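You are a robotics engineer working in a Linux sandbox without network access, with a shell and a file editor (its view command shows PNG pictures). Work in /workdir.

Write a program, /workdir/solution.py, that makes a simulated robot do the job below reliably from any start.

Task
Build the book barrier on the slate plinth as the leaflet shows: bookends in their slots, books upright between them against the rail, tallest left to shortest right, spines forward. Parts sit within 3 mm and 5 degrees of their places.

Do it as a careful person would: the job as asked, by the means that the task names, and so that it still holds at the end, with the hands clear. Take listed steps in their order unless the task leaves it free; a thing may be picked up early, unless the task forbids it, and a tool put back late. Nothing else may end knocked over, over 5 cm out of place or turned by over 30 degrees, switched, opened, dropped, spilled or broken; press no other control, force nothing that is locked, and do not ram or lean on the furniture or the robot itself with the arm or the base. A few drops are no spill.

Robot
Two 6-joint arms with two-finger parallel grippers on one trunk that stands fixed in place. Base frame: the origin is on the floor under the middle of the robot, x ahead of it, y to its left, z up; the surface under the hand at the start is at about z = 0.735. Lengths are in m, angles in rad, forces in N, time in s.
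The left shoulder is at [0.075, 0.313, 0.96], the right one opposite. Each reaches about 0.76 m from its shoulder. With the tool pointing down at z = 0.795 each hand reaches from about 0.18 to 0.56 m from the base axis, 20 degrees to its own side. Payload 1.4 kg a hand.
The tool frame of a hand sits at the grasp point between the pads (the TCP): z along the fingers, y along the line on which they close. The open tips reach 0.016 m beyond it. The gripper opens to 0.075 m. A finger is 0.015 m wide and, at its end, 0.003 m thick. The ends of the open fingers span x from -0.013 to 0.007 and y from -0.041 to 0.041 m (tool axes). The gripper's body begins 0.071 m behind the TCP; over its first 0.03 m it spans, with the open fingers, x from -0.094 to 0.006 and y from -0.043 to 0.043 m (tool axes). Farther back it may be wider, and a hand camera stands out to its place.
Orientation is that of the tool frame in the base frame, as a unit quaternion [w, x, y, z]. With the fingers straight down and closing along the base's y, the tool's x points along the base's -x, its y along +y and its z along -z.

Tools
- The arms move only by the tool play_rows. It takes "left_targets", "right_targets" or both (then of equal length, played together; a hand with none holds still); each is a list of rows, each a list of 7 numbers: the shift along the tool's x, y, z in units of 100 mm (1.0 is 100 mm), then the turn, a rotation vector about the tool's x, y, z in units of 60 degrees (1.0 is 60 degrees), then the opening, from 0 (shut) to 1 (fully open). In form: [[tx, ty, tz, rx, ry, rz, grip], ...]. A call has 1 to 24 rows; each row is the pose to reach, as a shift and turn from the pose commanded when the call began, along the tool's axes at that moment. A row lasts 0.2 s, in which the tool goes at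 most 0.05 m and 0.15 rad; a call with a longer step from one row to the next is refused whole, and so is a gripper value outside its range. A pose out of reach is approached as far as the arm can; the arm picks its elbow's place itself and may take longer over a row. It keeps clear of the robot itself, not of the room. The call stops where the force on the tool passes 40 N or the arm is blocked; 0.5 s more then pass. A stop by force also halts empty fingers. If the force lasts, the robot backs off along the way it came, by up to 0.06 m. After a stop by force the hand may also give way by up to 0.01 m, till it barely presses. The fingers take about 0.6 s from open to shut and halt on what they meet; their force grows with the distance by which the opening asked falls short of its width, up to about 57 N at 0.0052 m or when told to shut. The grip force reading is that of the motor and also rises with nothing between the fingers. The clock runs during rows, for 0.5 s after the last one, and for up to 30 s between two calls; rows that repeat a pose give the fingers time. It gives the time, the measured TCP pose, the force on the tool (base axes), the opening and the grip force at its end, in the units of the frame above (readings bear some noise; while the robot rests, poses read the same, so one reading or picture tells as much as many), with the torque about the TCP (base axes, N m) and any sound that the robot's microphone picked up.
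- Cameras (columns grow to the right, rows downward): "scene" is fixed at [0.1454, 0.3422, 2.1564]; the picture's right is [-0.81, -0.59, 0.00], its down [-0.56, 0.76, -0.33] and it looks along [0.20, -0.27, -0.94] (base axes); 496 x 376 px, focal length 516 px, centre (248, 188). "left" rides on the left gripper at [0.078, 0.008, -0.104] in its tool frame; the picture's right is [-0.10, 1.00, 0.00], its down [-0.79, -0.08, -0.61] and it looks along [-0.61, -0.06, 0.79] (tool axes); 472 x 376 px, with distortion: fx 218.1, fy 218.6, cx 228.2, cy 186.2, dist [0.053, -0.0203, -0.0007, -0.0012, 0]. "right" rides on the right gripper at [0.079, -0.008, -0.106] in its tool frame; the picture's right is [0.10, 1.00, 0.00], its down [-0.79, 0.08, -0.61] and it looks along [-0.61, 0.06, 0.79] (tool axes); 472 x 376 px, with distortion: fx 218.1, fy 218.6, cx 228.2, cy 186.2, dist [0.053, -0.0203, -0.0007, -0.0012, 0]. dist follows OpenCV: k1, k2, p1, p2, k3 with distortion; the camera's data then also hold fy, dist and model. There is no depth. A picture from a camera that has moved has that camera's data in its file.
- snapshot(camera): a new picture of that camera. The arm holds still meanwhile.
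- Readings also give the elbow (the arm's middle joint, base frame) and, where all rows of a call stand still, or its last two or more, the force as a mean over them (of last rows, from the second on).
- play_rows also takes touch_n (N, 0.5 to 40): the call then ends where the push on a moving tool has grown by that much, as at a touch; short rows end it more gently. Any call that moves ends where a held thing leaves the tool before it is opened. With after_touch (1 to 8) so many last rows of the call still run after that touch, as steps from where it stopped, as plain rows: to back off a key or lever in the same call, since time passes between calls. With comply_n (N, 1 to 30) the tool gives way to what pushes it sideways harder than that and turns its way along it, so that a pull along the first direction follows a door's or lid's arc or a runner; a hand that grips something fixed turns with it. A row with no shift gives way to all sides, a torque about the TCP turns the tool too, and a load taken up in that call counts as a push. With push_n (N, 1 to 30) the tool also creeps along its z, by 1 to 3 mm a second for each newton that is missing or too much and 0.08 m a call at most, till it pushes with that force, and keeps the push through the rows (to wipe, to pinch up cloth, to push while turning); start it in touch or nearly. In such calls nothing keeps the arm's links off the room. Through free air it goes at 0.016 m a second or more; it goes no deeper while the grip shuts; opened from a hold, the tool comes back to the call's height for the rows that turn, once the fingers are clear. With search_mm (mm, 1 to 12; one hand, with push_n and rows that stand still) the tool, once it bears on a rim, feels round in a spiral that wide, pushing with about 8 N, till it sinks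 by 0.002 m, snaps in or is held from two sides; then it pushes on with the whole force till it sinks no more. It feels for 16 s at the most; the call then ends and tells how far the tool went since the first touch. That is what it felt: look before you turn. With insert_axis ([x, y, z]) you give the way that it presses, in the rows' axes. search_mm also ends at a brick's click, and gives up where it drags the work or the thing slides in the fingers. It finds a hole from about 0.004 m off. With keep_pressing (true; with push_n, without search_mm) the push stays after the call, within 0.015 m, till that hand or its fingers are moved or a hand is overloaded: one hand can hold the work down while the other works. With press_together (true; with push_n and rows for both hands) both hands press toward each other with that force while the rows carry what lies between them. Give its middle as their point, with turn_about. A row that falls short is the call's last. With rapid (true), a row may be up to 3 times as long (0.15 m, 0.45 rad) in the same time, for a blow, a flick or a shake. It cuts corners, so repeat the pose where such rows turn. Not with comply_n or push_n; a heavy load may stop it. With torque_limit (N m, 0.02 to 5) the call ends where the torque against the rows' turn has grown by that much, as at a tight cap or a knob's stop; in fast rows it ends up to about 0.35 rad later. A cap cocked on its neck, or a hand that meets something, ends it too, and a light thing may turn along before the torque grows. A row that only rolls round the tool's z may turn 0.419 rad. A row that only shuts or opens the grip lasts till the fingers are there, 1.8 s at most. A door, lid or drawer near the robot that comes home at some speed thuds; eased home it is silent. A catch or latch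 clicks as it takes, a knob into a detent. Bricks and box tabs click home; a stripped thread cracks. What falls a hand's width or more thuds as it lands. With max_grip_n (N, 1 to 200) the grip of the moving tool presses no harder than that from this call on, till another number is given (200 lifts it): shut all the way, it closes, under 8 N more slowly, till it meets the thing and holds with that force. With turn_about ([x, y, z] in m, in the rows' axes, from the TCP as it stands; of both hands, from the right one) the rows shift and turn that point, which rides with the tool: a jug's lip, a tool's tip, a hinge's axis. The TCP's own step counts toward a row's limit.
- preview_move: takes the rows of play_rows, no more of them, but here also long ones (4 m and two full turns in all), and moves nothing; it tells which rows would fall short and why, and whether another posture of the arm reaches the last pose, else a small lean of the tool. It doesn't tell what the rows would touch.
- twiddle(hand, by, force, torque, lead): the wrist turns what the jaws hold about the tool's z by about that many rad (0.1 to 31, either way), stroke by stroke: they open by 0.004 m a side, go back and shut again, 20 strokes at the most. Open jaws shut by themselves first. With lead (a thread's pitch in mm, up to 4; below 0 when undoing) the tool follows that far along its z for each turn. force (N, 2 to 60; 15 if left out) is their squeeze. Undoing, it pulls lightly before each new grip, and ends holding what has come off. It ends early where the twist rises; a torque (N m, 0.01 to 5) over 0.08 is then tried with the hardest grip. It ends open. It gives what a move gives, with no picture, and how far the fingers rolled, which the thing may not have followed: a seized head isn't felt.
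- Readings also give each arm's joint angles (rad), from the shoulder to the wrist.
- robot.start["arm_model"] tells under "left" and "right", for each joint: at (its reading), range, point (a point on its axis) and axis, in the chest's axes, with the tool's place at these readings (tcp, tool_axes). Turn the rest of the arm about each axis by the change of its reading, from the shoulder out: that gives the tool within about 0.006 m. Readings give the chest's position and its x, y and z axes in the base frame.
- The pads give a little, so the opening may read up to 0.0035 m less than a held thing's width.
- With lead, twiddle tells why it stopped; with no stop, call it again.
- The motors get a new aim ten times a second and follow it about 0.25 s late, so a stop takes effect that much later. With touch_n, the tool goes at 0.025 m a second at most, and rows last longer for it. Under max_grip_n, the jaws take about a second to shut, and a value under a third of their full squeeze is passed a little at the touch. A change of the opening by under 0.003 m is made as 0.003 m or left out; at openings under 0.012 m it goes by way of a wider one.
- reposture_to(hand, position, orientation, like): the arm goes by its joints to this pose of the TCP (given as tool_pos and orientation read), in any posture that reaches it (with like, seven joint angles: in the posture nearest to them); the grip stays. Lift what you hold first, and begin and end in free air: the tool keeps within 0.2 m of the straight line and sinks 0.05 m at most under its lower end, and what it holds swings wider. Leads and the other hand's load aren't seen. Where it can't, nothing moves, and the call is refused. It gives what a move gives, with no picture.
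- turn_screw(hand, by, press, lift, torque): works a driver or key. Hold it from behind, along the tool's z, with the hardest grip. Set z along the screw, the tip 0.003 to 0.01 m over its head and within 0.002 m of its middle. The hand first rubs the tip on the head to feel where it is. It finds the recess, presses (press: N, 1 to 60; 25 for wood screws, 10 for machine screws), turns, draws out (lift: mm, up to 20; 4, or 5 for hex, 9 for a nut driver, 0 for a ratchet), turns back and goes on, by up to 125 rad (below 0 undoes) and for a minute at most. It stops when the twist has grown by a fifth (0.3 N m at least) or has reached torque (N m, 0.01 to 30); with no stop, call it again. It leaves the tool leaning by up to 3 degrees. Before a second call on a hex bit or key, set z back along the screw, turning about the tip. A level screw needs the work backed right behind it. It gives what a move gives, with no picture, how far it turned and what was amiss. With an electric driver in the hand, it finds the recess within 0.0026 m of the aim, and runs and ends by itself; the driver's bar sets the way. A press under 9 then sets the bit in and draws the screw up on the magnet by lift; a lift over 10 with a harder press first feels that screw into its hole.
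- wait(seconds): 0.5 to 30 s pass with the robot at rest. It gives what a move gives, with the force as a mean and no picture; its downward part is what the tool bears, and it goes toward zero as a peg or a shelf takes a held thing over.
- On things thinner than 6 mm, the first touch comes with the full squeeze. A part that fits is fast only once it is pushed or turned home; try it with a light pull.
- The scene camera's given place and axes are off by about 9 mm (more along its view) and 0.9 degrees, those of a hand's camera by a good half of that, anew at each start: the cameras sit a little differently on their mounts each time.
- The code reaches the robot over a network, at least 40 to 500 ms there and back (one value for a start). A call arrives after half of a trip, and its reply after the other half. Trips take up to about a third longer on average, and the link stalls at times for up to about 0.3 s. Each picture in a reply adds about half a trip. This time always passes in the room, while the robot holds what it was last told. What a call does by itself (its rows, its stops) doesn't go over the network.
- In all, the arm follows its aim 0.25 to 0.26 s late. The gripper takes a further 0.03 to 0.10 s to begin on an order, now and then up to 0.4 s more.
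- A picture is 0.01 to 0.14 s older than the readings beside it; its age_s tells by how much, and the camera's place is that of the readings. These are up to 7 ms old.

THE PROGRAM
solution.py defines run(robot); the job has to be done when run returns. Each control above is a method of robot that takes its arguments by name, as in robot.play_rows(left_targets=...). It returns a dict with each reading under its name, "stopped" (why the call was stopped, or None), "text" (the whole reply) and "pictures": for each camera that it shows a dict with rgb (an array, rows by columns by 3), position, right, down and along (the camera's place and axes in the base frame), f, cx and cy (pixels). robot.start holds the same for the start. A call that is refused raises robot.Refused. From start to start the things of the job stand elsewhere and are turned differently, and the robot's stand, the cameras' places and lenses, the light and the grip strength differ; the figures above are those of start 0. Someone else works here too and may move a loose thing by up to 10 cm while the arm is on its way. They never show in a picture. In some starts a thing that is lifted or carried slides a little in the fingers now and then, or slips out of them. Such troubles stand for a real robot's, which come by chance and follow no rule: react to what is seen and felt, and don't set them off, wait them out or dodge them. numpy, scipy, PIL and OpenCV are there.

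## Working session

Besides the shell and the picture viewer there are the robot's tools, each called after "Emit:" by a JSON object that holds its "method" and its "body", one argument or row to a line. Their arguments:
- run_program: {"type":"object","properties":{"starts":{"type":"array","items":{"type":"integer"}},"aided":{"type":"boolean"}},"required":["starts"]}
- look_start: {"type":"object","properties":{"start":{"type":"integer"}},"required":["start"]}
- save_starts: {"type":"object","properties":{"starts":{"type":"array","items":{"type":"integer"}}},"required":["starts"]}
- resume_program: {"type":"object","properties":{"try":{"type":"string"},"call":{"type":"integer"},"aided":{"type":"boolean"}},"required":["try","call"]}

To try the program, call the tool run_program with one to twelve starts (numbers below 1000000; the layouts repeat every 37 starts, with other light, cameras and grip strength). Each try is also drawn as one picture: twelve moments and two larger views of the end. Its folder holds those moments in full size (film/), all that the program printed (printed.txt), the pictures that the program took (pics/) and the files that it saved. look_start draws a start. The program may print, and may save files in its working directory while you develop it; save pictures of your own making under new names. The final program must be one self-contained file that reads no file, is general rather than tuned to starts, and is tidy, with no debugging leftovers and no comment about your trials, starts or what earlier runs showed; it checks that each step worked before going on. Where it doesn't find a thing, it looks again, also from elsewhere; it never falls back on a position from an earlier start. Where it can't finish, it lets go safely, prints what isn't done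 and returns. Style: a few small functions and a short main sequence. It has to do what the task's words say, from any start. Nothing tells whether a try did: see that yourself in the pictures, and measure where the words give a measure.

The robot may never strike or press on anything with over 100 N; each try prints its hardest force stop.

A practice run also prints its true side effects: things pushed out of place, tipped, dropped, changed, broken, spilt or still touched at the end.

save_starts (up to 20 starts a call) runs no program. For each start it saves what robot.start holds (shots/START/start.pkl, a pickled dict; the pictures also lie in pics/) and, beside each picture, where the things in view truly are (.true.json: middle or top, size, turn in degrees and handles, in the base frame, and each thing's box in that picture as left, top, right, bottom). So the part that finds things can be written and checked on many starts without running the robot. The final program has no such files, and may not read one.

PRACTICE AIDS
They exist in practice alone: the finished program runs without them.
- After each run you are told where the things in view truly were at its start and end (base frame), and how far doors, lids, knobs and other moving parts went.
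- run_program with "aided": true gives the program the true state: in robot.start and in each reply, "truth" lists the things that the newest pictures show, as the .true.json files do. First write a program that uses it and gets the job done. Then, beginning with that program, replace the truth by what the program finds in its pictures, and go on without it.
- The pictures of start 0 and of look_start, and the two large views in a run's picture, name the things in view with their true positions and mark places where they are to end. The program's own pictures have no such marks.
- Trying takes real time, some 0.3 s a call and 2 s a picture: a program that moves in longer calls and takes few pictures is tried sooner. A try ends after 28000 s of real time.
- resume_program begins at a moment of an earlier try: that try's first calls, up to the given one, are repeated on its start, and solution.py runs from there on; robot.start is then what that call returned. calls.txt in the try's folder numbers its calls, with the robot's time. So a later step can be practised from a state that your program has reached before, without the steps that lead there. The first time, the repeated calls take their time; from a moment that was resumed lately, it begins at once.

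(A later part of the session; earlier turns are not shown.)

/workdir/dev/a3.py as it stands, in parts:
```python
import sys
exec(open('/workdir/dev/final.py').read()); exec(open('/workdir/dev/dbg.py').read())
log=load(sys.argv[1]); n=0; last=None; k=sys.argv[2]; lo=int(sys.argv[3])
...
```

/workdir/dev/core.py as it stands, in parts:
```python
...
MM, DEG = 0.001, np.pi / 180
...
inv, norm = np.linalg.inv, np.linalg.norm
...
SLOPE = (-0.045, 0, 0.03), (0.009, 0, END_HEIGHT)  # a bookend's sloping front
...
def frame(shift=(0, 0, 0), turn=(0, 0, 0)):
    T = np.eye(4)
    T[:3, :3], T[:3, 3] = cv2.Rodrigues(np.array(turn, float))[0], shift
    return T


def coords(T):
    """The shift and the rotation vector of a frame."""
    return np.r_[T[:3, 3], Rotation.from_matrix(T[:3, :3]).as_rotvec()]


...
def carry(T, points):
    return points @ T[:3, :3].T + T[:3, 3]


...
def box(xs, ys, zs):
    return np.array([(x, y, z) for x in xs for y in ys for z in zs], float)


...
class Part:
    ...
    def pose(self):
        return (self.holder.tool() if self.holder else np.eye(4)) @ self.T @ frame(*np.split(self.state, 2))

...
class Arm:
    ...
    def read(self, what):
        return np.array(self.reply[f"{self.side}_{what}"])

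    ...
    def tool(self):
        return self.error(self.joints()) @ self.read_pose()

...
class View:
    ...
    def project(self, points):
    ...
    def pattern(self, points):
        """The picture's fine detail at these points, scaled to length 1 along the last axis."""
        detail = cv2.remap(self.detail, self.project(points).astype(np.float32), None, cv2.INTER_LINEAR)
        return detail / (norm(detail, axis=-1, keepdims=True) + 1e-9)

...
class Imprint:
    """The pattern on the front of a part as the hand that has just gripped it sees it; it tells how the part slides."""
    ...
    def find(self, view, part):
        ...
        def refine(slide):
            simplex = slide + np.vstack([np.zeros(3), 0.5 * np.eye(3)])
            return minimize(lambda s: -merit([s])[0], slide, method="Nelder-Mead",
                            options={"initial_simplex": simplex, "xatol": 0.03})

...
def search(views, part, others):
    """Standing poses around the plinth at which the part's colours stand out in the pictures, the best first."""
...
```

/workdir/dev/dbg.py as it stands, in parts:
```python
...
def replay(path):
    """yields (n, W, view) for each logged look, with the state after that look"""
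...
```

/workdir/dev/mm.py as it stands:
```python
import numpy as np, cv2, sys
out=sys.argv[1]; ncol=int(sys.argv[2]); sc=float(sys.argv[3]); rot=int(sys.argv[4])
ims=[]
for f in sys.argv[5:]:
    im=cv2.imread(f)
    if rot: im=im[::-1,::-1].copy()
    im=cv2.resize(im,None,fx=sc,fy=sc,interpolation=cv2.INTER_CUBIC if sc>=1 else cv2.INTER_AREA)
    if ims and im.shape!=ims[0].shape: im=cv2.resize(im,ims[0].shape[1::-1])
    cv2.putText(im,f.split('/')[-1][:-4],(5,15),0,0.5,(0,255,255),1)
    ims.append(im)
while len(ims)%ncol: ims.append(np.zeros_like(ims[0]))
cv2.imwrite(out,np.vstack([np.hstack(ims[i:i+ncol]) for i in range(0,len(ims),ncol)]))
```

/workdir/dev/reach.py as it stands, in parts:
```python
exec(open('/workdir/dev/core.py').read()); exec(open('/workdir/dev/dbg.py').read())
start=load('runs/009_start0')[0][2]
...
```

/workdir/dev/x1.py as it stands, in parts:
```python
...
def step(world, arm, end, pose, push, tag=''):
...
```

```bash
cd /workdir && cat > dev/t10.py <<'EOF'
import sys
exec(open('/workdir/dev/core.py').read()); exec(open('/workdir/dev/task.py').read()); exec(open('/workdir/dev/dbg.py').read())
path=sys.argv[1]; name=sys.argv[2]; lo,hi=int(sys.argv[3]),int(sys.argv[4])
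imp=None; prev=None
for n,W,v in replay(path):
    p=W.parts[name]
    if n<lo: continue
    if n>hi: break
    if p.holder and imp is None:
        imp=Imprint(v,p); inside0=inv(v.arm.tool())@p.pose(); print('imprint at',n,len(imp.points)); continue
    if not p.holder: continue
    # global search from the original in-hand pose
    pivot=frame(turn=coords(inside0)[3:])
    def poses(sl): return np.array([pivot@frame((x*MM,0,z*MM),(0,t*DEG,0))@pivot.T@inside0 for x,z,t in sl])
    def merit(sl):
        T=v.arm.tool()@poses(sl)
        return v.pattern(imp.points@T[:,:3,:3].transpose(0,2,1)+T[:,None,:3,3])@imp.pattern
    grid=box(np.arange(-4,5,1),np.arange(-12,4,0.5),np.arange(-8,12,0.5))
    m=np.concatenate([merit(s) for s in np.array_split(grid,60)])
    res=[minimize(lambda s:-merit([s])[0],g,method='Nelder-Mead',options={'initial_simplex':g+np.vstack([np.zeros(3),.5*np.eye(3)]),'xatol':.03}) for g in grid[np.argsort(-m)[:6]]]
    cur=coords(pivot.T@inv(v.arm.tool())@p.pose()@inv(inside0)@pivot)/np.repeat([MM,DEG],3)
    print(n,'current',cur[[0,2,4]].round(1),'zero',merit([np.zeros(3)]).round(2),[(r.x.round(1).tolist(),round(-r.fun,2)) for r in sorted(res,key=lambda r:r.fun)[:6:2]])
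EOF
grep -n "pick_up" -A8 runs/027_start37/notes.txt | head -14 | cut -c1-170; python dev/t10.py runs/027_start37 "left bookend" 30 83
```

```text
52:>> pick_up left bookend
53-#31 l at [608.6 283.1 900.9]  F [-0.2 -1.3  1. ] g 0.0177
54-#32 look left placed=False lefd:72/0.96/0.91?
55-      left bookend: est [170.9 272.3  83.3] rot [ 0.1 -0.2 -0.7]  true [170. 270.  83.] yaw 0.0 tilt 0  diff [0.9 2.3 0.3]
56-#33 l at [610.3 283.4 913.6] err [ 1.5 -0.3 -4. ] [-0.1  0.  -0.2] F [-0.9  0.5 -5.9] g 0.0177
57-      imprint 0.96 
58-#34 look left placed=False lefd:71/0.97/0.90?
59-      left bookend: est [172.3 272.1  95.5] rot [ 0.1 -0.2 -0.8]  true [170. 271.  92.] yaw 0.0 tilt 0  diff [2.3 1.1 3.5]
60->> insert left bookend
imprint at 32 708
34 current [-0.2  0.  -0. ] zero [0.96] [([-0.6, 0.3, -0.9], np.float64(0.97)), ([-0.6, 0.3, -0.9], np.float64(0.97)), ([-0.5, 0.3, -0.7], np.float64(0.96))]
36 current [-0.3  0.  -0. ] zero [0.96] [([-0.3, 0.2, -0.3], np.float64(0.96)), ([-0.4, 0.3, -0.5], np.float64(0.96)), ([-0.6, 0.4, -1.0], np.float64(0.96))]
38 current [-0.3  0.  -0. ] zero [0.95] [([-0.3, 0.1, -0.7], np.float64(0.95)), ([-0.2, 0.1, -0.3], np.float64(0.95)), ([-0.1, 0.1, -0.5], np.float64(0.95))]
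40 current [-0.3  0.  -0. ] zero [0.96] [([-0.1, 0.1, -0.2], np.float64(0.96)), ([-0.1, 0.0, -0.1], np.float64(0.96)), ([-0.3, 0.1, -0.4], np.float64(0.96))]
42 current [-0.4  0.  -0. ] zero [0.95] [([-0.2, 0.1, -0.5], np.float64(0.95)), ([-0.1, 0.1, -0.4], np.float64(0.95)), ([-0.1, 0.1, -0.3], np.float64(0.95))]
44 current [-0.5  0.  -0. ] zero [0.94] [([-0.3, 0.2, -0.6], np.float64(0.94)), ([-0.2, 0.1, -0.6], np.float64(0.94)), ([-0.1, 0.0, -0.2], np.float64(0.94))]
46 current [-2.1  0.6 -1.4] zero [0.82] [([-2.4, 1.4, -2.2], np.float64(0.9)), ([-2.5, 1.4, -2.2], np.float64(0.9)), ([-2.5, 1.4, -2.4], np.float64(0.9))]
51 current [-3.1 -1.  -3.4] zero [0.22] [([-7.3, 0.4, -7.3], np.float64(0.83)), ([-7.5, 0.5, -7.5], np.float64(0.83)), ([-7.2, 0.4, -7.1], np.float64(0.83))]
54 current [-2.7 -1.  -3.3] zero [0.33] [([-7.9, 0.7, -7.5], np.float64(0.82)), ([-7.9, 0.7, -7.4], np.float64(0.82)), ([-7.7, 0.6, -7.2], np.float64(0.82))]
59 current [-2.4 -1.  -3.2] zero [0.27] [([-7.8, 0.6, -7.7], np.float64(0.82)), ([-7.9, 0.7, -7.7], np.float64(0.82)), ([-7.7, 0.6, -7.5], np.float64(0.82))]
62 current [-2.2 -0.9 -3.1] zero [0.33] [([-8.1, 0.8, -7.8], np.float64(0.81)), ([-8.2, 0.8, -7.9], np.float64(0.81)), ([-8.3, 0.8, -7.9], np.float64(0.81))]
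67 current [-2.7  0.3 -3.1] zero [0.28] [([-7.9, 0.6, -7.7], np.float64(0.82)), ([-8.0, 0.7, -7.7], np.float64(0.82)), ([-8.0, 0.7, -7.8], np.float64(0.82))]
70 current [-3.2  0.5 -3.6] zero [0.33] [([-8.2, 0.8, -7.9], np.float64(0.8)), ([-8.2, 0.8, -7.8], np.float64(0.8)), ([-8.5, 0.9, -8.2], np.float64(0.8))]
75 current [-2.4  0.2 -2.6] zero [0.3] [([-8.2, 0.8, -8.0], np.float64(0.82)), ([-8.2, 0.8, -8.0], np.float64(0.82)), ([-8.4, 0.9, -8.4], np.float64(0.82))]
78 current [-2.8  0.3 -3.2] zero [0.31] [([-8.2, 0.7, -8.0], np.float64(0.8)), ([-8.1, 0.7, -8.1], np.float64(0.8)), ([-8.0, 0.6, -7.8], np.float64(0.8))]
83 current [-3.9  0.8 -4.2] zero [0.29] [([-8.2, 0.8, -7.9], np.float64(0.81)), ([-8.1, 0.7, -7.8], np.float64(0.81)), ([-8.1, 0.8, -7.8], np.float64(0.81))]
```

```bash
cd /workdir && python dev/mm.py view/a.jpg 2 0.9 0 runs/027_start37/v032.jpg runs/027_start37/v044.jpg runs/027_start37/v046.jpg runs/027_start37/v051.jpg; cat dev/a3.py
```

```text
import sys
exec(open('/workdir/dev/final.py').read()); exec(open('/workdir/dev/dbg.py').read())
log=load(sys.argv[1]); n=0; last=None; k=sys.argv[2]; lo=int(sys.argv[3])
for name,kw,r in log:
    if name=='note': continue
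    if name!='start': n+=1
    T=truth_poses(r)
    if k in T and n>lo:
        s=(tuple(T[k]['centre']),T[k]['yaw'],T[k]['tilt'])
        if s!=last: print(n,s,end='; ')
        last=s
```

View /workdir/view/a.jpg

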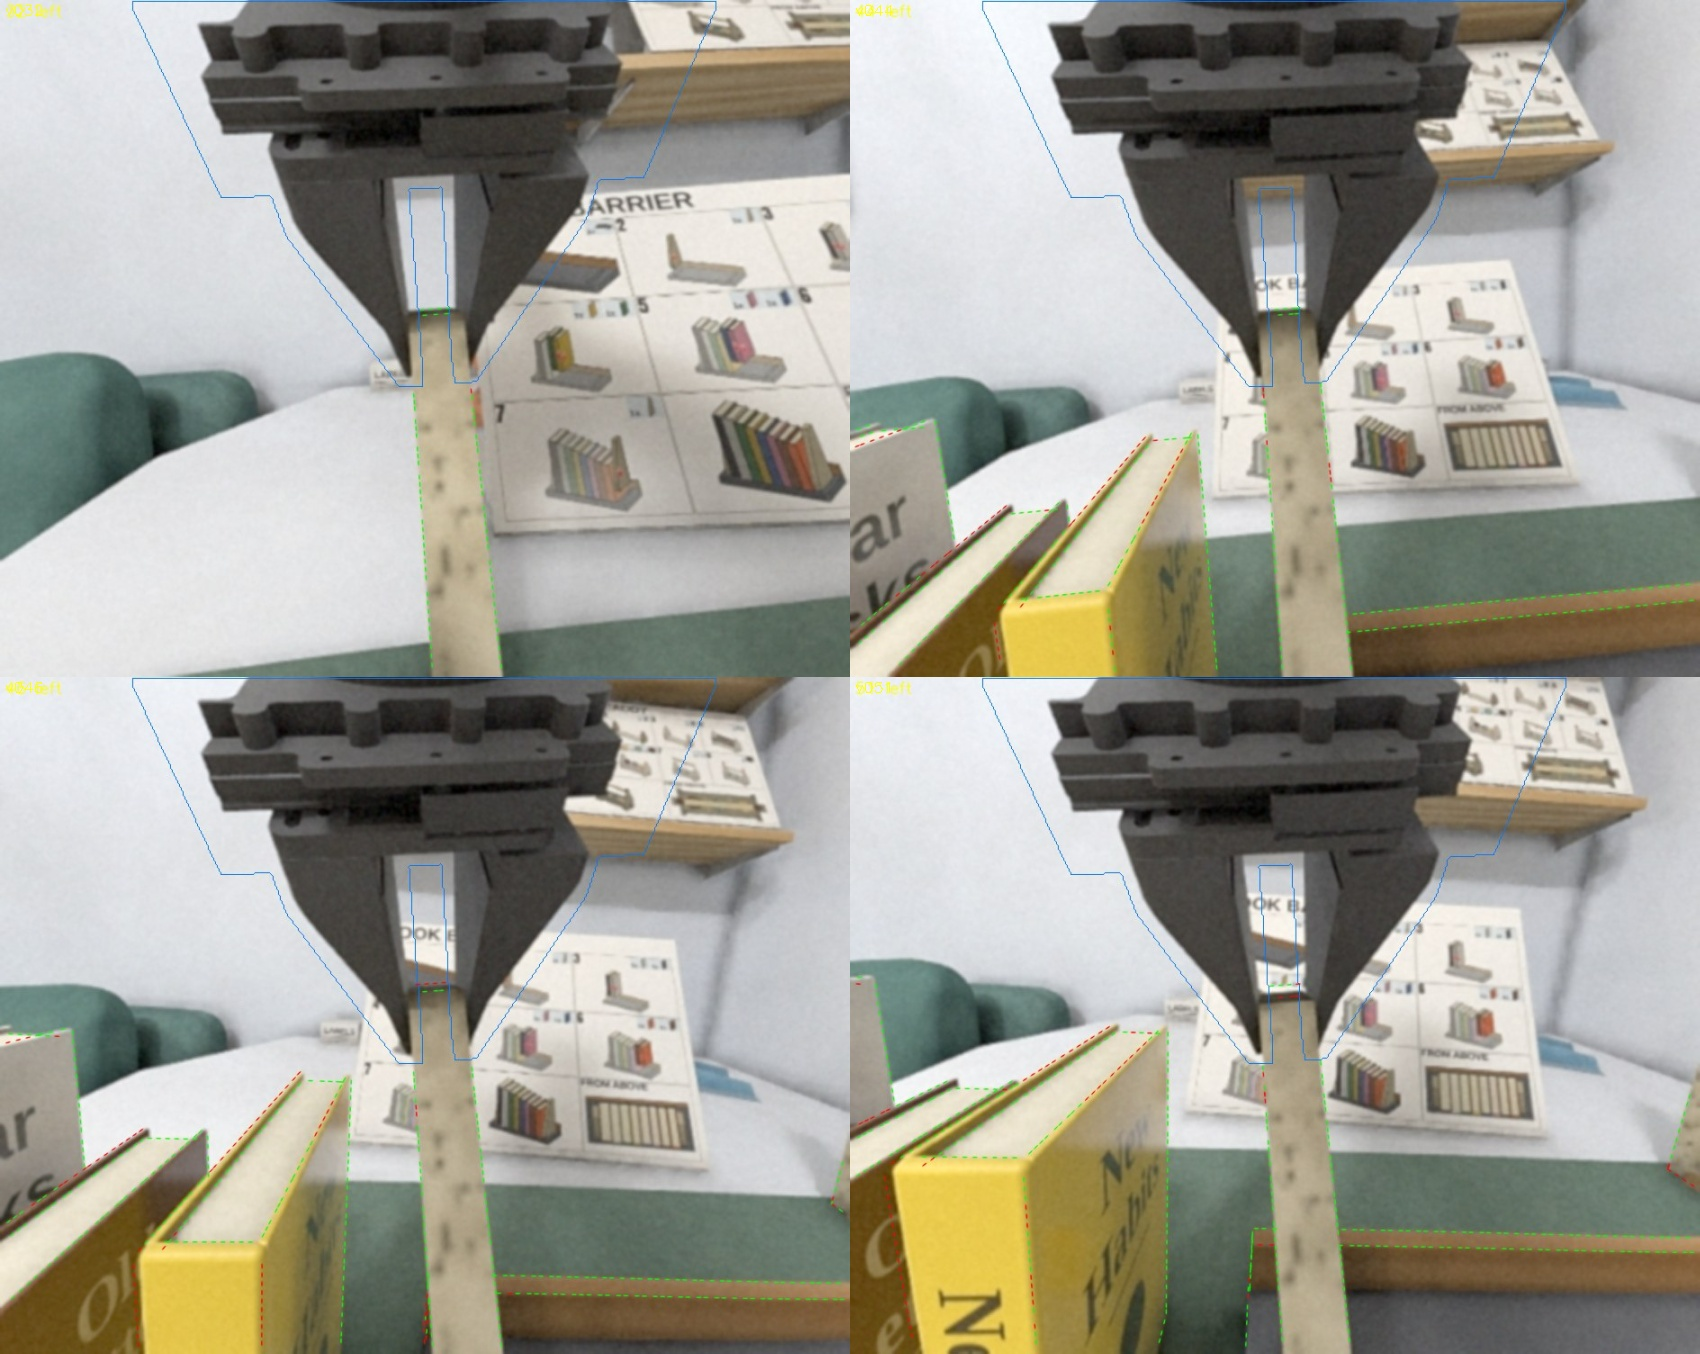

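```bash
cd /workdir && cat > dev/t11.py <<'EOF'
import sys
exec(open('/workdir/dev/core.py').read()); exec(open('/workdir/dev/task.py').read()); exec(open('/workdir/dev/dbg.py').read())
path=sys.argv[1]; name=sys.argv[2]; ns=list(map(int,sys.argv[3:]))
strips=[]
for n,W,v in replay(path):
    p=W.parts[name]
    if n==ns[0]:
        inside0=inv(v.arm.tool())@p.pose()
        front=np.linspace((-0.045+0.054*0.4,0,0.03+0.135*0.4),SLOPE[1],400)[:,None]+np.linspace(-0.6,0.6,60)[:,None]*(0,0.018,0)
    if n in ns:
        px=v.project(carry(v.arm.tool()@inside0,front)).astype(np.float32)
        im=cv2.remap(v.image,px,None,cv2.INTER_CUBIC)
        strips.append(np.clip((im[::-1,:,::-1]-0.25)*400,0,255).astype(np.uint8))
cv2.imwrite('/workdir/view/a.png',cv2.resize(np.hstack(strips),None,fx=2.5,fy=2.5))
EOF
python dev/t11.py runs/027_start37 "left bookend" 32 34 44 46 51 54 59 83; python dev/a3.py runs/027_start37 "left bookend" 40
```

```text
41 ((0.417, 0.159, 0.9), -89.0, 0); 43 ((0.418, 0.158, 0.882), -89.0, 1); 45 ((0.423, 0.159, 0.874), -89.0, 8); 47 ((0.427, 0.152, 0.857), -89.0, 8); 48 ((0.425, 0.141, 0.855), -89.0, 8); 49 ((0.424, 0.141, 0.851), -89.0, 8); 50 ((0.424, 0.143, 0.848), -89.0, 8); 52 ((0.413, 0.157, 0.855), -88.0, 7); 53 ((0.426, 0.16, 0.867), -89.0, 9); 55 ((0.428, 0.152, 0.863), -89.0, 9); 56 ((0.424, 0.14, 0.857), -89.0, 9); 57 ((0.423, 0.14, 0.852), -89.0, 9); 58 ((0.422, 0.143, 0.848), -90.0, 8); 60 ((0.415, 0.154, 0.855), -89.0, 8); 61 ((0.424, 0.16, 0.866), -89.0, 9); 63 ((0.426, 0.152, 0.862), -89.0, 9); 64 ((0.424, 0.146, 0.857), -89.0, 9); 65 ((0.422, 0.145, 0.851), -89.0, 9); 66 ((0.421, 0.143, 0.848), -90.0, 8); 68 ((0.415, 0.156, 0.855), -89.0, 7); 69 ((0.425, 0.16, 0.866), -89.0, 9); 71 ((0.428, 0.153, 0.861), -89.0, 9); 72 ((0.425, 0.136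, 0.856), -90.0, 9); 73 ((0.424, 0.136, 0.853), -89.0, 9); 74 ((0.424, 0.143, 0.848), -90.0, 8); 76 ((0.418, 0.161, 0.855), -88.0, 7); 77 ((0.426, 0.16, 0.867), -89.0, 8); 79 ((0.427, 0.152, 0.859), -90.0, 9); 80 ((0.425, 0.129, 0.856), -90.0, 9); 81 ((0.424, 0.129, 0.853), -90.0, 9); 82 ((0.425, 0.143, 0.848), -90.0, 8); 84 ((0.419, 0.157, 0.855), -88.0, 7); 85 ((0.421, 0.159, 0.9), -88.0, 7); 86 ((0.562, 0.16, 0.904), -89.0, 4); 87 ((0.604, 0.327, 0.9), -90.0, 1); 88 ((0.602, 0.327, 0.848), -90.0, 1); 89 ((0.593, 0.326, 0.829), -90.0, 3); 90 ((0.594, 0.326, 0.829), -90.0, 3); 91 ((0.589, 0.327, 0.826), -90.0, 0); 
```

View /workdir/view/a.png

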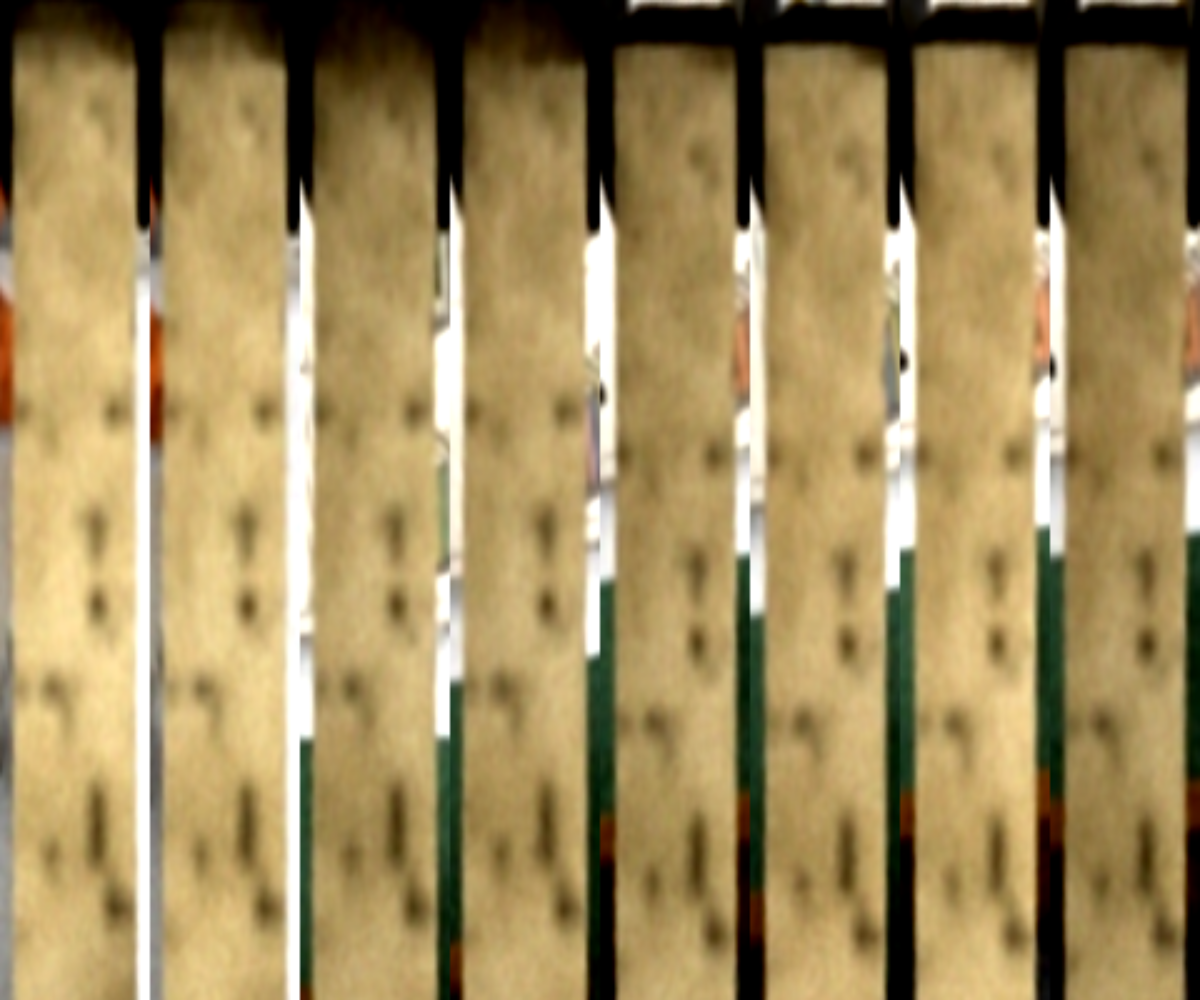

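```bash
cd /workdir && for s in "12 82" "31 446" "33 325" "34 135" "39 273"; do set -- $s; echo "== $1"; sed -n "$(($2-14)),$(($2+8))p" runs/027_start$1/notes.txt | cut -c1-165; done
```

```text
== 12
      left bookend: est [165.9 271.1  82.5] rot [ 0.   0.  -0.5]  true [163. 270.  82.] yaw -1.0 tilt 0  diff [2.9 1.1 0.5]
>> grip_end left bookend
#39 l at [558.7 337.1 917.6] err [-1.1 -0.   3.6] [ 0.2 -0.1  0.2] F [2.  0.2 0. ] g 0.0747
#40 look left placed=False lefd:86/0.93/0.61
      left bookend: est [164.3 270.1  82.5] rot [ 0.   0.  -0.7]  true [163. 270.  82.] yaw -1.0 tilt 0  diff [1.3 0.1 0.5]
#41 l at [594.6 338.3 901.6] err [-0.6  2.5  1.6] [ 0.2 -0.2  0.1] F [-1.4  0.   0.5] g 0.0396
#42 l at [595.2 337.  900.5] err [-0.   1.2  0.5] [-0.   0.1  0.1] F [-4.2 -0.4 -0.5] g 0.0396
>> pick_up left bookend
#43 l at [595.8 335.5 901.3]  F [-0.8  0.3 -0.7] g 0.0177
#44 look left placed=False lefd:70/0.97/0.68?
      left bookend: est [164.2 269.7  82.6] rot [-0.  -0.  -0.7]  true [163. 270.  82.] yaw -1.0 tilt 0  diff [ 1.2 -0.3  0.6]
#45 l at [607.2 336.3 931. ] err [11.4  0.9 13. ] [ 0.4 -3.3  0.2] F [-0.2  0.4 -0.9] g 0.0087
      imprint 0.36 SLID [  8.8   0.  -23.1  -0.   -3.6  -0. ]
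!! pick_up the left bookend has slipped in the fingers
!! grip_end the left bookend has slipped in the fingers
PRINT Starting over with the left bookend: the left bookend has slipped in the fingers.
>> put_back left bookend
>> let_go left bookend
#47 l at [613.5 336.6 946.7]  F [-0.2  0.9  0. ] g 0.0339
#48 l at [614.9 336.5 962.4] err [ 1.4 -0.1 -5.5] [0.  0.3 0. ] F [ 0.9 -0.6 -0.4] g 0.0339
#49 l at [ 299.4  380.8 1031.6] err [-0.6  0.8  1.6] [ 0.1 -0.1  0.2] F [ 0.   0.6 -0.4] g 0.075
>> inspect left bookend
#50 l at [533.5 338.7 961.3] err [-5.3  1.3  2.3] [-0.1  0.3 -0.2] F [-0.8  0.4  0.4] g 0.075
== 31
      yellow: est [  8.5 202.5  81. ] rot [ 0.   0.  -0.1]  true [  7. 202.  81.] yaw 0.0 tilt 0  diff [1.5 0.5 0. ]
#225 l at [338.1 264.5 924.4] err [0.1 0.9 0.3] [-0.1  0.2  0.1] F [0.8 0.3 0.5] g 0.0748
#226 l at [337.7 263.5 865.1] err [-0.3 -0.   1.1] [-0.2 -0.2  0. ] F [0.8 0.1 0.3] g 0.0399
>> grip_book yellow
#227 look left placed=True plih:78/0.36/0.37 blak:116/0.31/0.36 whie:120/0.57/0.25 gren:63/0.85/0.44 yelw:101/0.93/0.28 blue:65/0.94/0.58 bron:124/0.68/0.45 lefd:78/
      yellow: est [  9.2 202.4  81. ] rot [ 0.   0.  -0.1]  true [  7. 202.  81.] yaw 0.0 tilt 0  diff [2.2 0.4 0. ]
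#228 l at [370.9 264.3 851. ] err [-1.8  0.8 -1. ] [-0.3  0.4  0.1] F [-1.1  0.4 -0.3] g 0.0399
>> pick_up yellow
#229 l at [371.4 264.2 851.7]  F [ 0.6 -0.6 -0.1] g 0.0237
#230 look left placed=True plih:87/0.55/0.52 blak:147/0.31/0.56 whie:67/0.05/0.28 yelw:72/0.90/0.56? blue:60/0.99/0.64 bron:141/0.64/0.56 lefd:110/0.83/0.58
      yellow: est [  9.2 202.1  81.1] rot [-0.1 -0.2 -0.3]  true [  7. 202.  81.] yaw 0.0 tilt 0  diff [2.2 0.1 0.1]
#231 l at [379.4 262.4 876.9] err [ 7.8 -0.8  8.9] [-0.4 -2.  -0. ] F [-1.3 -0.7 -1.2] g 0.0237
      imprint 0.25 SLID [ -3.7  -0.  -24.1   0.    1.6  -0. ]
!! pick_up the yellow has slipped in the fingers
!! grip_book the yellow has slipped in the fingers
PRINT Starting over with the yellow: the yellow has slipped in the fingers.
>> put_back yellow
#233 l at [387.7 261.7 874.8] err [16.1 -1.6 22.7] [-0.3 -4.9 -0.1] F [-5.2  0.  11.5] g 0.0237
#234 l at [388.6 262.3 876.3] err [0.8 0.5 1.6] [ 0.  -0.3  0.1] F [-1.2  0.2  1.9] g 0.0237
>> let_go yellow
#235 l at [388.7 261.8 876.5]  F [ 0.5 -0.6  0.4] g 0.0397
#236 l at [387.6 261.1 943.3] err [-1.1 -0.7 -2.3] [ 0.2  0.6 -0.1] F [ 1.   0.9 -0.7] g 0.0397
#237 l at [ 301.1  380.3 1026.3] err [ 1.1  0.3 -3.7] [-0.2  0.1  0.2] F [-0.4 -0.2 -0.9] g 0.0748
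== 33
#163 look right placed=True plih:177/0.55/0.50 blak:107/0.66/0.27 whie:72/0.90/0.64 yelw:114/0.74/0.71 bron:129/0.76/0.55 orae:10/0.95/0.00 lefd:28/0.73/0.83 rigd:53
      off black [-28.3  -3.1   0.    0.    0.   -0.2]
      black: est [-28.3  91.1 117. ] rot [ 0.   0.  -0.2]  true [-30.  92. 117.] yaw 0.0 tilt 0  diff [ 1.7 -0.9  0. ]
#164 r at [338.6 152.  878.7] err [-0.6 -0.7  2.7] [-0.2 -0.3 -0.1] F [-1.2 -1.9  0.3] g 0.0459
#165 r at [338.5 154.4 877.7] err [-0.6  1.6  1.7] [ 0.3 -0.1  0.2] F [ 0.4 -0.6  0.1] g 0.0459
>> pick_up black
#166 r at [338.6 153.5 877.3]  F [-0.5  0.2  1. ] g 0.03
#167 look right placed=True plih:176/0.61/0.53 blak:78/0.64/0.33? whie:23/0.96/0.15 yelw:146/0.76/0.67 bron:116/0.66/0.55 lefd:26/0.75/0.78 rigd:25/0.91/0.25
      off black [-29.9  -0.8   0.8   0.3   0.2   0.2]
      black: est [-29.6  93.  117.8] rot [0.3 0.2 0.2]  true [-30.  93. 117.] yaw -1.0 tilt 0  diff [ 0.4 -0.   0.8]
#168 r at [341.5 158.5 905.8] err [ 5.3  3.5 12.2] [ 1.3 -2.2 -0.7] F [-2.2 -1.2 -0.4] g 0.0303
      imprint 0.18 SLID [  9.4  -0.  -11.4   0.   -5.5   0. ]
!! pick_up the black has slipped in the fingers
!! grip_book the black has slipped in the fingers
!! line_up the black has slipped in the fingers
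PRINT Starting over with the black: the black has slipped in the fingers.
>> put_back black
#170 r at [341.2 158.  904. ] err [ 3.8  4.3 27.4] [ 1.7 -2.1 -0. ] F [-1.1  0.2  6.8] g 0.03
#171 r at [340.7 158.1 905.6] err [-0.5  0.1  1.6] [ 0.1 -0.2 -0.1] F [-0.8 -0.4  0.4] g 0.03
>> let_go black
#172 r at [340.7 158.1 905.5]  F [ 0.6  0.4 -0.2] g 0.0459
#173 r at [ 340.5  157.9 1000.7] err [-0.2 -0.2  6.2] [ 0.6 -0.3  0.3] F [-0.7 -1.2 -1.3] g 0.0459
#174 r at [ 299.  -379.3 1028.5] err [-1.   0.7 -1.5] [-0.1 -0.2 -0.4] F [ 0.1  0.  -0.8] g 0.0751
== 34
#66 r at [ 346.1 -199.   932.8] err [0.4 0.4 1.1] [ 0.3  0.3 -0.2] F [ 0.5 -0.4 -0.1] g 0.0751
#67 r at [ 346.9 -197.4  867.2] err [1.2 2.  3.2] [ 0.3 -0.2  0. ] F [-0.9 -0.4  1. ] g 0.0459
>> grip_book black
#68 look right placed=True plih:128/0.83/0.63 blak:113/0.86/0.21 gren:137/0.61/0.60 pink:116/0.82/0.57 orae:124/0.60/0.23
      black: est [   8.1 -263.4   93. ] rot [0.  0.  0.1]  true [   7. -263.   93.] yaw 0.0 tilt 0  diff [ 1.1 -0.4  0. ]
#69 r at [ 377.5 -199.   853. ] err [-2.3  0.1  1. ] [ 0.1  0.3 -0. ] F [-1.4  0.   0.5] g 0.0459
#70 r at [ 380.1 -198.5  852.8] err [0.3 0.6 0.8] [ 0.2 -0.3  0. ] F [ 0.  -0.3  0.6] g 0.0459
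>> pick_up black
#71 r at [ 380.4 -199.   852.8]  F [-0.9 -0.9 -0.2] g 0.03
#72 look right placed=True plih:119/0.87/0.55 blak:71/0.75/0.23? gren:78/0.62/0.55 pink:139/0.84/0.54 orae:140/0.55/0.24
      black: est [   7.8 -261.8   92.9] rot [-0.1  0.2  0.4]  true [   7. -262.   93.] yaw 0.0 tilt 0  diff [ 0.8  0.2 -0.1]
#73 r at [ 390.3 -194.4  879.8] err [10.5  3.3 11.1] [ 0.9 -3.1 -0.4] F [-0.7  0.2 -2.7] g 0.03
      imprint 0.19 SLID [ -0.7   0.  -16.5   0.    0.4   0. ]
!! pick_up the black has slipped in the fingers
!! grip_book the black has slipped in the fingers
PRINT Starting over with the black: the black has slipped in the fingers.
>> put_back black
#75 r at [ 395.8 -195.1  877.8] err [15.8  3.9 25.2] [ 0.9 -4.8 -0.4] F [-4.3 -0.2 11.9] g 0.03
#76 r at [ 396.1 -194.2  879.3] err [0.3 0.9 1.6] [-0.1 -0.5 -0.1] F [-1.6  1.2  3.3] g 0.03
>> let_go black
#77 r at [ 396.3 -194.8  879.1]  F [-0.5 -0.1  0.1] g 0.0459
#78 r at [ 395.1 -196.3  968. ] err [-1.3 -1.4 -1.8] [-0.1  0.3 -0.1] F [0.6 0.7 0.3] g 0.0459
#79 r at [ 299.3 -379.1 1029.3] err [-0.7  0.9 -0.7] [-0.1  0.  -0.5] F [-0.6  0.4 -1.6] g 0.0747
== 39
      white: est [  9.2 324.6  89. ] rot [-0.  -0.  -1.1]  true [  7. 324.  89.] yaw 0.0 tilt 0  diff [ 2.2  0.6 -0. ]
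#140 l at [378.8 335.4 849.4] err [-1.9 -1.7 -2.6] [-0.2  0.4 -0.2] F [-1.1  0.1  0.7] g 0.0416
#141 l at [381.2 336.9 851.7] err [ 0.5 -0.2 -0.3] [ 0.   0.1 -0.1] F [ 0.1  0.1 -1.3] g 0.0416
>> pick_up white
#142 l at [381.5 336.5 851.9]  F [-0.2  0.5 -0.6] g 0.0258
#143 look left placed=True blak:11/0.74/0.72 whie:69/0.87/0.50? yelw:154/0.80/0.55 blue:141/0.63/0.64 bron:145/0.54/0.42
      white: est [  9.3 323.7  88.2] rot [ 0.   0.1 -1.2]  true [  7. 323.  89.] yaw 0.0 tilt 0  diff [ 2.3  0.7 -0.8]
#144 l at [380.8 335.7 864. ] err [-0.4 -0.4 -3.2] [-0.1  0.   0.1] F [-0.2  0.2 -3.1] g 0.0258
      imprint 1.00 
#145 look left placed=True blak:12/0.91/0.66 whie:69/0.88/0.54? yelw:156/0.85/0.60 blue:142/0.76/0.56 bron:134/0.65/0.48
      white: est [  8.  323.9  99.8] rot [-0.1  0.3 -1. ]  true [  6. 324. 101.] yaw 0.0 tilt 0  diff [ 2.  -0.1 -1.2]
>> bring white
#146 l at [ 382.3  335.5 1040.3] err [ 2.4 -0.7  0.7] [ 0.1 -0.6  0. ] F [-0.4  0.  -3.9] g 0.0258
      imprint 0.20 SLID [ 9.7 -0.  -1.  -0.  -4.9  0. ]
!! bring the white has slipped in the fingers
PRINT Starting over with the white: the white has slipped in the fingers.
>> put_back white
#148 l at [417.4 339.9 901.4] err [36.3  2.9 49.5] [  0.6 -11.6  -0.6] F [-5.8 -0.9 15.6] g 0.0258
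#149 l at [418.9 339.1 903.7] err [ 1.5 -0.8  2.3] [-0.1 -0.6 -0.2] F [-0.8 -0.4  1.7] g 0.0256
>> let_go white
#150 l at [419.1 338.6 903.8]  F [ 0.7  0.1 -0.9] g 0.0416
#151 l at [418.2 337.6 957.4] err [-0.9 -1.  -3.1] [-0.1  0.3 -0.1] F [-0.1  0.4 -0.1] g 0.0416
#152 l at [ 297.6  377.8 1026.3] err [-2.4 -2.2 -3.7] [-0.2  0.1  0.2] F [ 0.  -0.5  0.2] g 0.0748
```

```bash
cd /workdir && cat > dev/a11.py <<'EOF'
import re,sys,glob,numpy as np
for pat in sys.argv[1:]:
  for d in sorted(glob.glob(f'/workdir/runs/{pat}_start*')):
    L=open(d+'/notes.txt').read().splitlines(); step=None; out=[]
    for i,l in enumerate(L):
        if l.startswith('>> '): step=l[3:].split(' ',1)
        if ' look ' in l and step and step[0] in('inspect','grip_end') and len(step)>1 and 'end' in step[1]:
            n=step[1]; m=re.search(n[:3]+n[-1]+r':(\d+)/([\d.]+)/([\d.]+)(\??)',l)
            df=[x for x in L[i+1:i+4] if x.strip().startswith(n+': est')]
            if m and df:
                e=np.array(df[0].split('diff [')[1].rstrip(']').split(),float)
                out.append(f'{l.split()[0]}{step[0][0]}{n[0]} {m[1]}/{m[2]}/{m[3]}{m[4]} {e[0]:.0f},{e[1]:.0f}')
    print(d.split('/')[-1][:],' | '.join(out[:7]))
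EOF
python dev/a11.py 026 027
```

```text
026_start12 #25il 70/0.91/0.76 2,0 | #27gl 86/0.95/0.65 0,-0 | #414ir 70/0.96/0.87 1,1 | #417gr 121/0.95/0.82 1,-1 | #431ir 98/0.64/0.02? 5,32 | #433ir 70/0.94/0.87 -3,-0 | #435gr 83/0.91/0.76 -1,-0
026_start16 #26il 68/0.93/0.78 2,0 | #30gl 82/0.94/0.74 1,1 | #403ir 100/0.93/0.77 -3,0 | #405gr 85/0.89/0.74 1,-2
026_start18 #25il 65/0.91/0.81 2,1 | #27gl 84/0.95/0.69 2,-0 | #431ir 97/0.73/0.90 3,-0 | #433gr 84/0.94/0.87 1,-3
026_start19 #27il 68/0.90/0.78 2,0 | #30gl 84/0.90/0.67 1,1 | #46il 101/0.26/0.19? 28,47 | #48il 100/0.23/0.19? 44,52 | #50il 99/0.20/0.33? -38,44 | #86il 101/0.39/0.20? 22,-53 | #88il 69/0.32/0.33? -46,-20
026_start22 #26il 69/0.36/0.28? 9,10 | #28il 70/0.82/0.82 1,-0 | #30gl 126/0.68/0.72 -3,0 | #417ir 69/0.93/0.89 1,2 | #419gr 86/0.87/0.80 2,-1
026_start23 #25il 99/0.69/0.69 1,1 | #27gl 130/0.83/0.63 -12,3 | #389ir 68/0.93/0.86 1,-0 | #391gr 84/0.94/0.78 0,-2
026_start24 #26il 96/0.91/0.80 2,2 | #28gl 122/0.93/0.71 -0,2 | #392ir 68/0.95/0.85 1,-0 | #394gr 83/0.93/0.84 -0,-2
026_start25 #25il 68/0.89/0.80 2,-0 | #27gl 84/0.95/0.68 1,2 | #398ir 71/0.95/0.90 1,1 | #400gr 84/0.95/0.83 0,-1
026_start26 #27il 104/0.63/0.02? 10,10 | #30il 101/0.63/0.82 -1,1 | #32gl 123/0.76/0.68 -11,1 | #398ir 70/0.93/0.93 -1,-0 | #400gr 88/0.89/0.85 0,-2
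026_start28 #26il 72/0.51/0.02? 18,14 | #28il 104/0.83/0.67 -6,1 | #30gl 90/0.90/0.77 1,-0 | #399ir 72/0.88/0.73 2,1 | #401gr 87/0.93/0.80 1,-1
026_start30 #30il 69/0.92/0.74 1,1 | #32gl 86/0.92/0.65 -0,0 | #417ir 100/0.86/0.89 -6,-0 | #419gr 84/0.89/0.69 -0,-2
026_start4 #26il 100/0.77/0.79 3,0 | #28gl 124/0.88/0.67 -6,1 | #385ir 68/0.91/0.86 1,0 | #387gr 83/0.90/0.77 1,-1
027_start12 #25il 71/0.59/0.65 3,-2 | #27gl 124/0.86/0.59 -5,-0 | #38il 67/0.88/0.68 3,1 | #40gl 86/0.93/0.61 1,0 | #51il 67/0.90/0.70 3,-1 | #54gl 90/0.89/0.54? 3,-1 | #58il 72/0.93/0.66 3,-0
027_start19 #25il 71/0.89/0.82 2,1 | #27gl 85/0.88/0.72 1,1 | #549ir 68/0.96/0.90 0,-1 | #551gr 85/0.91/0.78 0,-1
027_start31 #25il 68/0.95/0.84 1,-1 | #28gl 84/0.93/0.73 1,-0 | #458ir 100/0.87/0.79 -8,-1 | #461gr 85/0.91/0.73 -1,-2
027_start33 #26il 98/0.73/0.78 2,-1 | #28gl 119/0.87/0.70 1,-1 | #587ir 70/0.88/0.82 1,-0 | #589gr 84/0.90/0.74 1,-2
027_start34 #26il 96/0.88/0.88 1,0 | #28gl 89/0.90/0.69 -0,2 | #495ir 71/0.96/0.86 1,-1 | #497gr 85/0.93/0.80 1,-2 | #510ir 69/0.46/0.01? 20,21 | #512ir 63/0.88/0.83 2,-0 | #514gr 83/0.96/0.69 0,-0
027_start35 #25il 100/0.75/0.89 6,-0 | #27gl 125/0.93/0.76 -0,-0 | #500ir 72/0.90/0.84 -0,-0 | #502gr 86/0.89/0.82 1,-2
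027_start36 #25il 68/0.93/0.55? 5,-1 | #27il 68/0.91/0.58 3,0 | #31gl 83/0.95/0.47? 3,0 | #36il 68/0.92/0.57 3,1 | #38gl 83/0.95/0.43? 3,1 | #42il 67/0.93/0.55 2,1 | #45gl 84/0.94/0.47? 2,1
027_start37 #25il 69/0.90/0.82 4,-1 | #28gl 87/0.92/0.77 1,1 | #96il 28/0.87/0.84 2,0 | #102il 28/0.85/0.76 2,1 | #104gl 15/0.93/0.51? 2,1 | #108il 39/0.88/0.76 2,1 | #110gl 13/0.88/0.50? 2,1
027_start38 #26il 102/0.91/0.77 1,0 | #28gl 88/0.94/0.67 1,-0 | #489ir 105/0.96/0.89 -1,0 | #491gr 87/0.91/0.75 0,-2
027_start39 #24il 69/0.58/0.85 9,-0 | #27gl 120/0.74/0.85 -4,1 | #481ir 99/0.79/0.67 0,-0 | #484gr 118/0.87/0.71 -5,-2
027_start40 #24il 101/0.89/0.87 2,0 | #26gl 123/0.94/0.73 -1,-0 | #546ir 106/0.93/0.88 0,-0 | #549gr 122/0.89/0.83 -0,-2
027_start59 #26il 68/0.27/0.14? 17,18 | #28il 71/0.84/0.82 2,0 | #30gl 89/0.92/0.73 -1,0
```

```bash
cd /workdir && diff dev/task_026.py dev/task.py | head -120; python dev/a7.py 024 025 026 | grep "'end'"
```

```text
30c30
<     a load is lifted straight up and carried level where the arm can."""
---
>     a load is lifted straight up and carried level and low."""
46,51c46,51
<         first, second = level(start, via), level(via, goal)
<         top = max(first, second, min(start[2, 3], goal[2, 3]))
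<         for lift, penalty in ((top, 0), (first, bool(arm.loads))):
<             stops = [raised(start, max(start[2, 3], lift)), raised(via, top), raised(goal, max(goal[2, 3], second))]
<             length = norm(np.diff(np.array([start, *stops, goal])[:, :3, 3], axis=0), axis=1).sum()
<             routes.append((length + penalty, stops))
---
>         first, second = max(level(start, via), start[2, 3]), max(level(via, goal), goal[2, 3])
>         levels = (first, second) if arm.loads else (max(first, second),)
>         stops = [raised(start, first), *[raised(via, z) for z in levels], raised(goal, second)]
>         points = np.array([start, *stops, goal])[:, :3, 3]
>         above = points[1:, 2] + points[:-1, 2] - 2 * points[:, 2].min()
>         routes.append((norm(np.diff(points, axis=0), axis=1) @ (1 + 5 * bool(arm.loads) * above), stops))
194c194
<     """Shuts the hand on a part, which the pads turn and shift into line, and sees that it comes up."""
---
>     """Shuts the hand on a part, which the pads centre but do not turn, and sees that it comes up."""
199,200c199
<     inside = frame(inside[:3, 3] * (1, 0, 1), (0, np.arctan2(inside[0, 2], inside[0, 0]), 0))
<     world.put(part, inside, (0.7, 0.4, 0.5, 0.4, 0.3, 0.4), arm)
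---
>     world.put(part, inside @ frame((0, inv(inside)[1, 3], 0)), (0.7, 0.4, 0.5, 0.7, 0.3, 0.3), arm)
225,227c224
<     arm.loads = []
<     arm.move(arm.tool(), pace=0.01)
<     T = standing(world, part.pose())
---
>     arm.loads, T = [], standing(world, part.pose())
241a239
>         arm.move(arm.tool(), pace=0.01)
247a246
> GRIPPABLE = 24  # mm that a book has to stick out of the row
256,258c255,256
<     travel(world, arm, at_spine(book, -0.028, 0.012), book.size[1] + 0.016, 4 * MM)
<     confirm(world, arm, book, (6, 3, 0, 0, 0, 1.5))
<     arm.go(at_spine(book, 0.006), 2.5 * MM, pace=0.012)
---
>     confirm(world, arm, book, (6, 3, 0, 0, 0, 0.3))
>     arm.go(at_spine(book, 0.006), 2.5 * MM, book.size[1] + 0.016, pace=0.012)
263,264c261,262
<     """How far a held book must stand out of the row for the fingers to stay clear of its neighbour."""
<     return max((inv(book.pose()) @ arm.tool())[0, 3] + BOOK_DEPTH / 2 + FINGERTIP + 0.006, 0.027)
---
>     """How far to stand a held book out of the row: the fingers stay clear of its neighbour, with room for a push."""
>     return max((inv(book.pose()) @ arm.tool())[0, 3] + BOOK_DEPTH / 2 + FINGERTIP + 0.005, 0.035)
281c279
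<         if seen and (np.abs(off) < np.multiply((3, 0.8, 2.5, 1.2, 2.5, 1.2), 1 + 0.2 * hop)).all():
---
>         if seen and (np.abs(off) < np.multiply((3, 0.7, 2.5, 1.2, 2.5, 1.2), 1 + 0.2 * hop)).all():
285c283
<     arm.go(at_spine(book, -FINGERTIP - 0.01, 0.004), 3 * MM, pace=0.015)
---
>     arm.go(at_spine(book, -FINGERTIP - 0.008), 3 * MM, pace=0.015)
291,315c289,313
< def push_home(world, arm, book):
<     """Pushes a standing book against the rail with two fingertips, steering by what the camera sees."""
<     arm.set_opening(0.012)
<     arm.go(at_spine(book, -FINGERTIP - 0.004), 1.8 * MM)
<     touch, side = inv(book.pose()) @ at_spine(book, -FINGERTIP), 0.0
<     touch[1, 3] = (inv(book.pose()) @ arm.tool())[1, 3]
<     arm.loads = [(np.array([-0.6 * weight(book), 0, 0]), np.array([-0.007, 0, 0.016]))]
<     for ahead in (-20, -12, -5, 4):
<         lacking = -offset(world, book)[0]
<         if ahead > -lacking:
<             arm.move(shifted(world.plinth.pose() @ PLACES[book.name] @ touch, ahead * MM, side * MM), pace=0.005)
<             pushed = np.clip((inv(book.pose()) @ arm.tool() - touch)[0, 3], 0, max(lacking, 0) * MM)
<             world.put(book, book.pose() @ frame((pushed, 0, 0)), (1.5, 1.2, 0, 0, 0, 1))
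<         if -lacking < ahead < 0:
<             world.look(arm, book)
<             off = offset(world, book)
<             side = np.clip(side - 0.8 * (off[1] - off[5] * DEG * BOOK_DEPTH / 2 / MM), -3, 3)
<     arm.loads = []
<     arm.move(at_spine(book, -FINGERTIP - 0.03, 0.01), pace=0.015)
<     view = world.look(arm, book, 0.35)
<     if not book.sure or offset(world, book)[0] < -2:
<         raise Trouble(f"the {book.name} book is not seen at the rail")
<     at_rail = shifted(PLACES[book.name], y=offset(world, book)[1] * MM)
<     world.put(book, world.plinth.pose() @ at_rail, (0.3, 0.7, 0, 0, 0, 0.3))
<     book.sure = world.fuse(view, [book], least=0.25)
---
> def push(world, arm, book, to):
>     """Pushes a standing book with two fingertips, which square it, to so many mm beyond its place, and looks at it."""
>     place, touch = world.plinth.pose() @ PLACES[book.name], inv(book.pose()) @ at_spine(book, -FINGERTIP)
>     x, y = offset(world, book)[:2] * MM
>     arm.go(at_spine(book, -FINGERTIP - 0.005), 2 * MM, 0.012)
>     arm.loads = [(np.array([-0.5 * weight(book), 0, 0]), np.array([-0.007, 0, 0.016]))]
>     arm.move(shifted(place @ touch, to * MM, y), pace=0.005)
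>     felt, arm.loads = coords(inv(place) @ arm.tool() @ inv(touch)), []
>     world.put(book, place @ frame((min(max(felt[0], x), 0), y, 0), (0, 0, felt[5] * (to < 0))), (2, 1, 0, 0, 0, 0.2))
>     arm.move(at_spine(book, -FINGERTIP - 0.012, 0.004), pace=0.015)
>     world.look(arm, book, 0.35)
>     if not book.sure:
>         raise Trouble(f"the {book.name} book is not where it was pushed")
> 
> 
> def line_up(world, arm, book):
>     """Squares a book that sticks out of the row, which shows where it heads, and stands it anew until that is right."""
>     for within in (0.9, 1.2, 1.5, 2):
>         push(world, arm, book, offset(world, book)[0] + 6)
>         ahead, aside, *_, turn = offset(world, book)
>         if abs(aside + turn * DEG * 45) < within or ahead > -GRIPPABLE:
>             return
>         arm.set_opening(book.size[1] + 0.016)
>         grip_book(world, arm, book)
>         set_down(world, arm, book)
320,323c318,319
<     if ahead > -22 and abs(aside) < 8:  # too deep in the row to be gripped
<         travel(world, arm, at_spine(book, -FINGERTIP - 0.012, 0.004), book.size[1] + 0.016, 3 * MM)
<         confirm(world, arm, book, (3, 1.5, 0, 0, 0, 1))
<     else:
---
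>     travel(world, arm, at_spine(book, -0.028, 0.012), book.size[1] + 0.016, 4 * MM)
>     if ahead < -GRIPPABLE or abs(aside) > 8:
325c321
<         bring(world, arm, book, shifted(PLACES[book.name], -0.03, -0.022, 0.026))
('grip_end', 'end', 'free', 'WRONG') 2 fit [0.44 0.46 0.64 0.83] match [0.21 0.23 0.42 0.63] shown 10.0
('grip_end', 'end', 'free', 'ok') 57 fit [0.68 0.8  0.91 0.96] match [0.61 0.65 0.74 0.87] shown 79.0
('grip_end', 'end', 'row', 'ok') 4 fit [0.65 0.65 0.68 0.71] match [0.23 0.24 0.31 0.76] shown 80.0
('inspect', 'end', 'free', 'WRONG') 43 fit [0.12 0.2  0.32 0.76] match [0.02 0.02 0.2  0.51] shown 12.0
('inspect', 'end', 'free', 'ok') 61 fit [0.36 0.63 0.89 0.97] match [0.02 0.61 0.82 0.95] shown 65.0
('inspect', 'end', 'row', 'ok') 4 fit [0.66 0.67 0.76 0.84] match [0.41 0.41 0.45 0.78] shown 66.0
```

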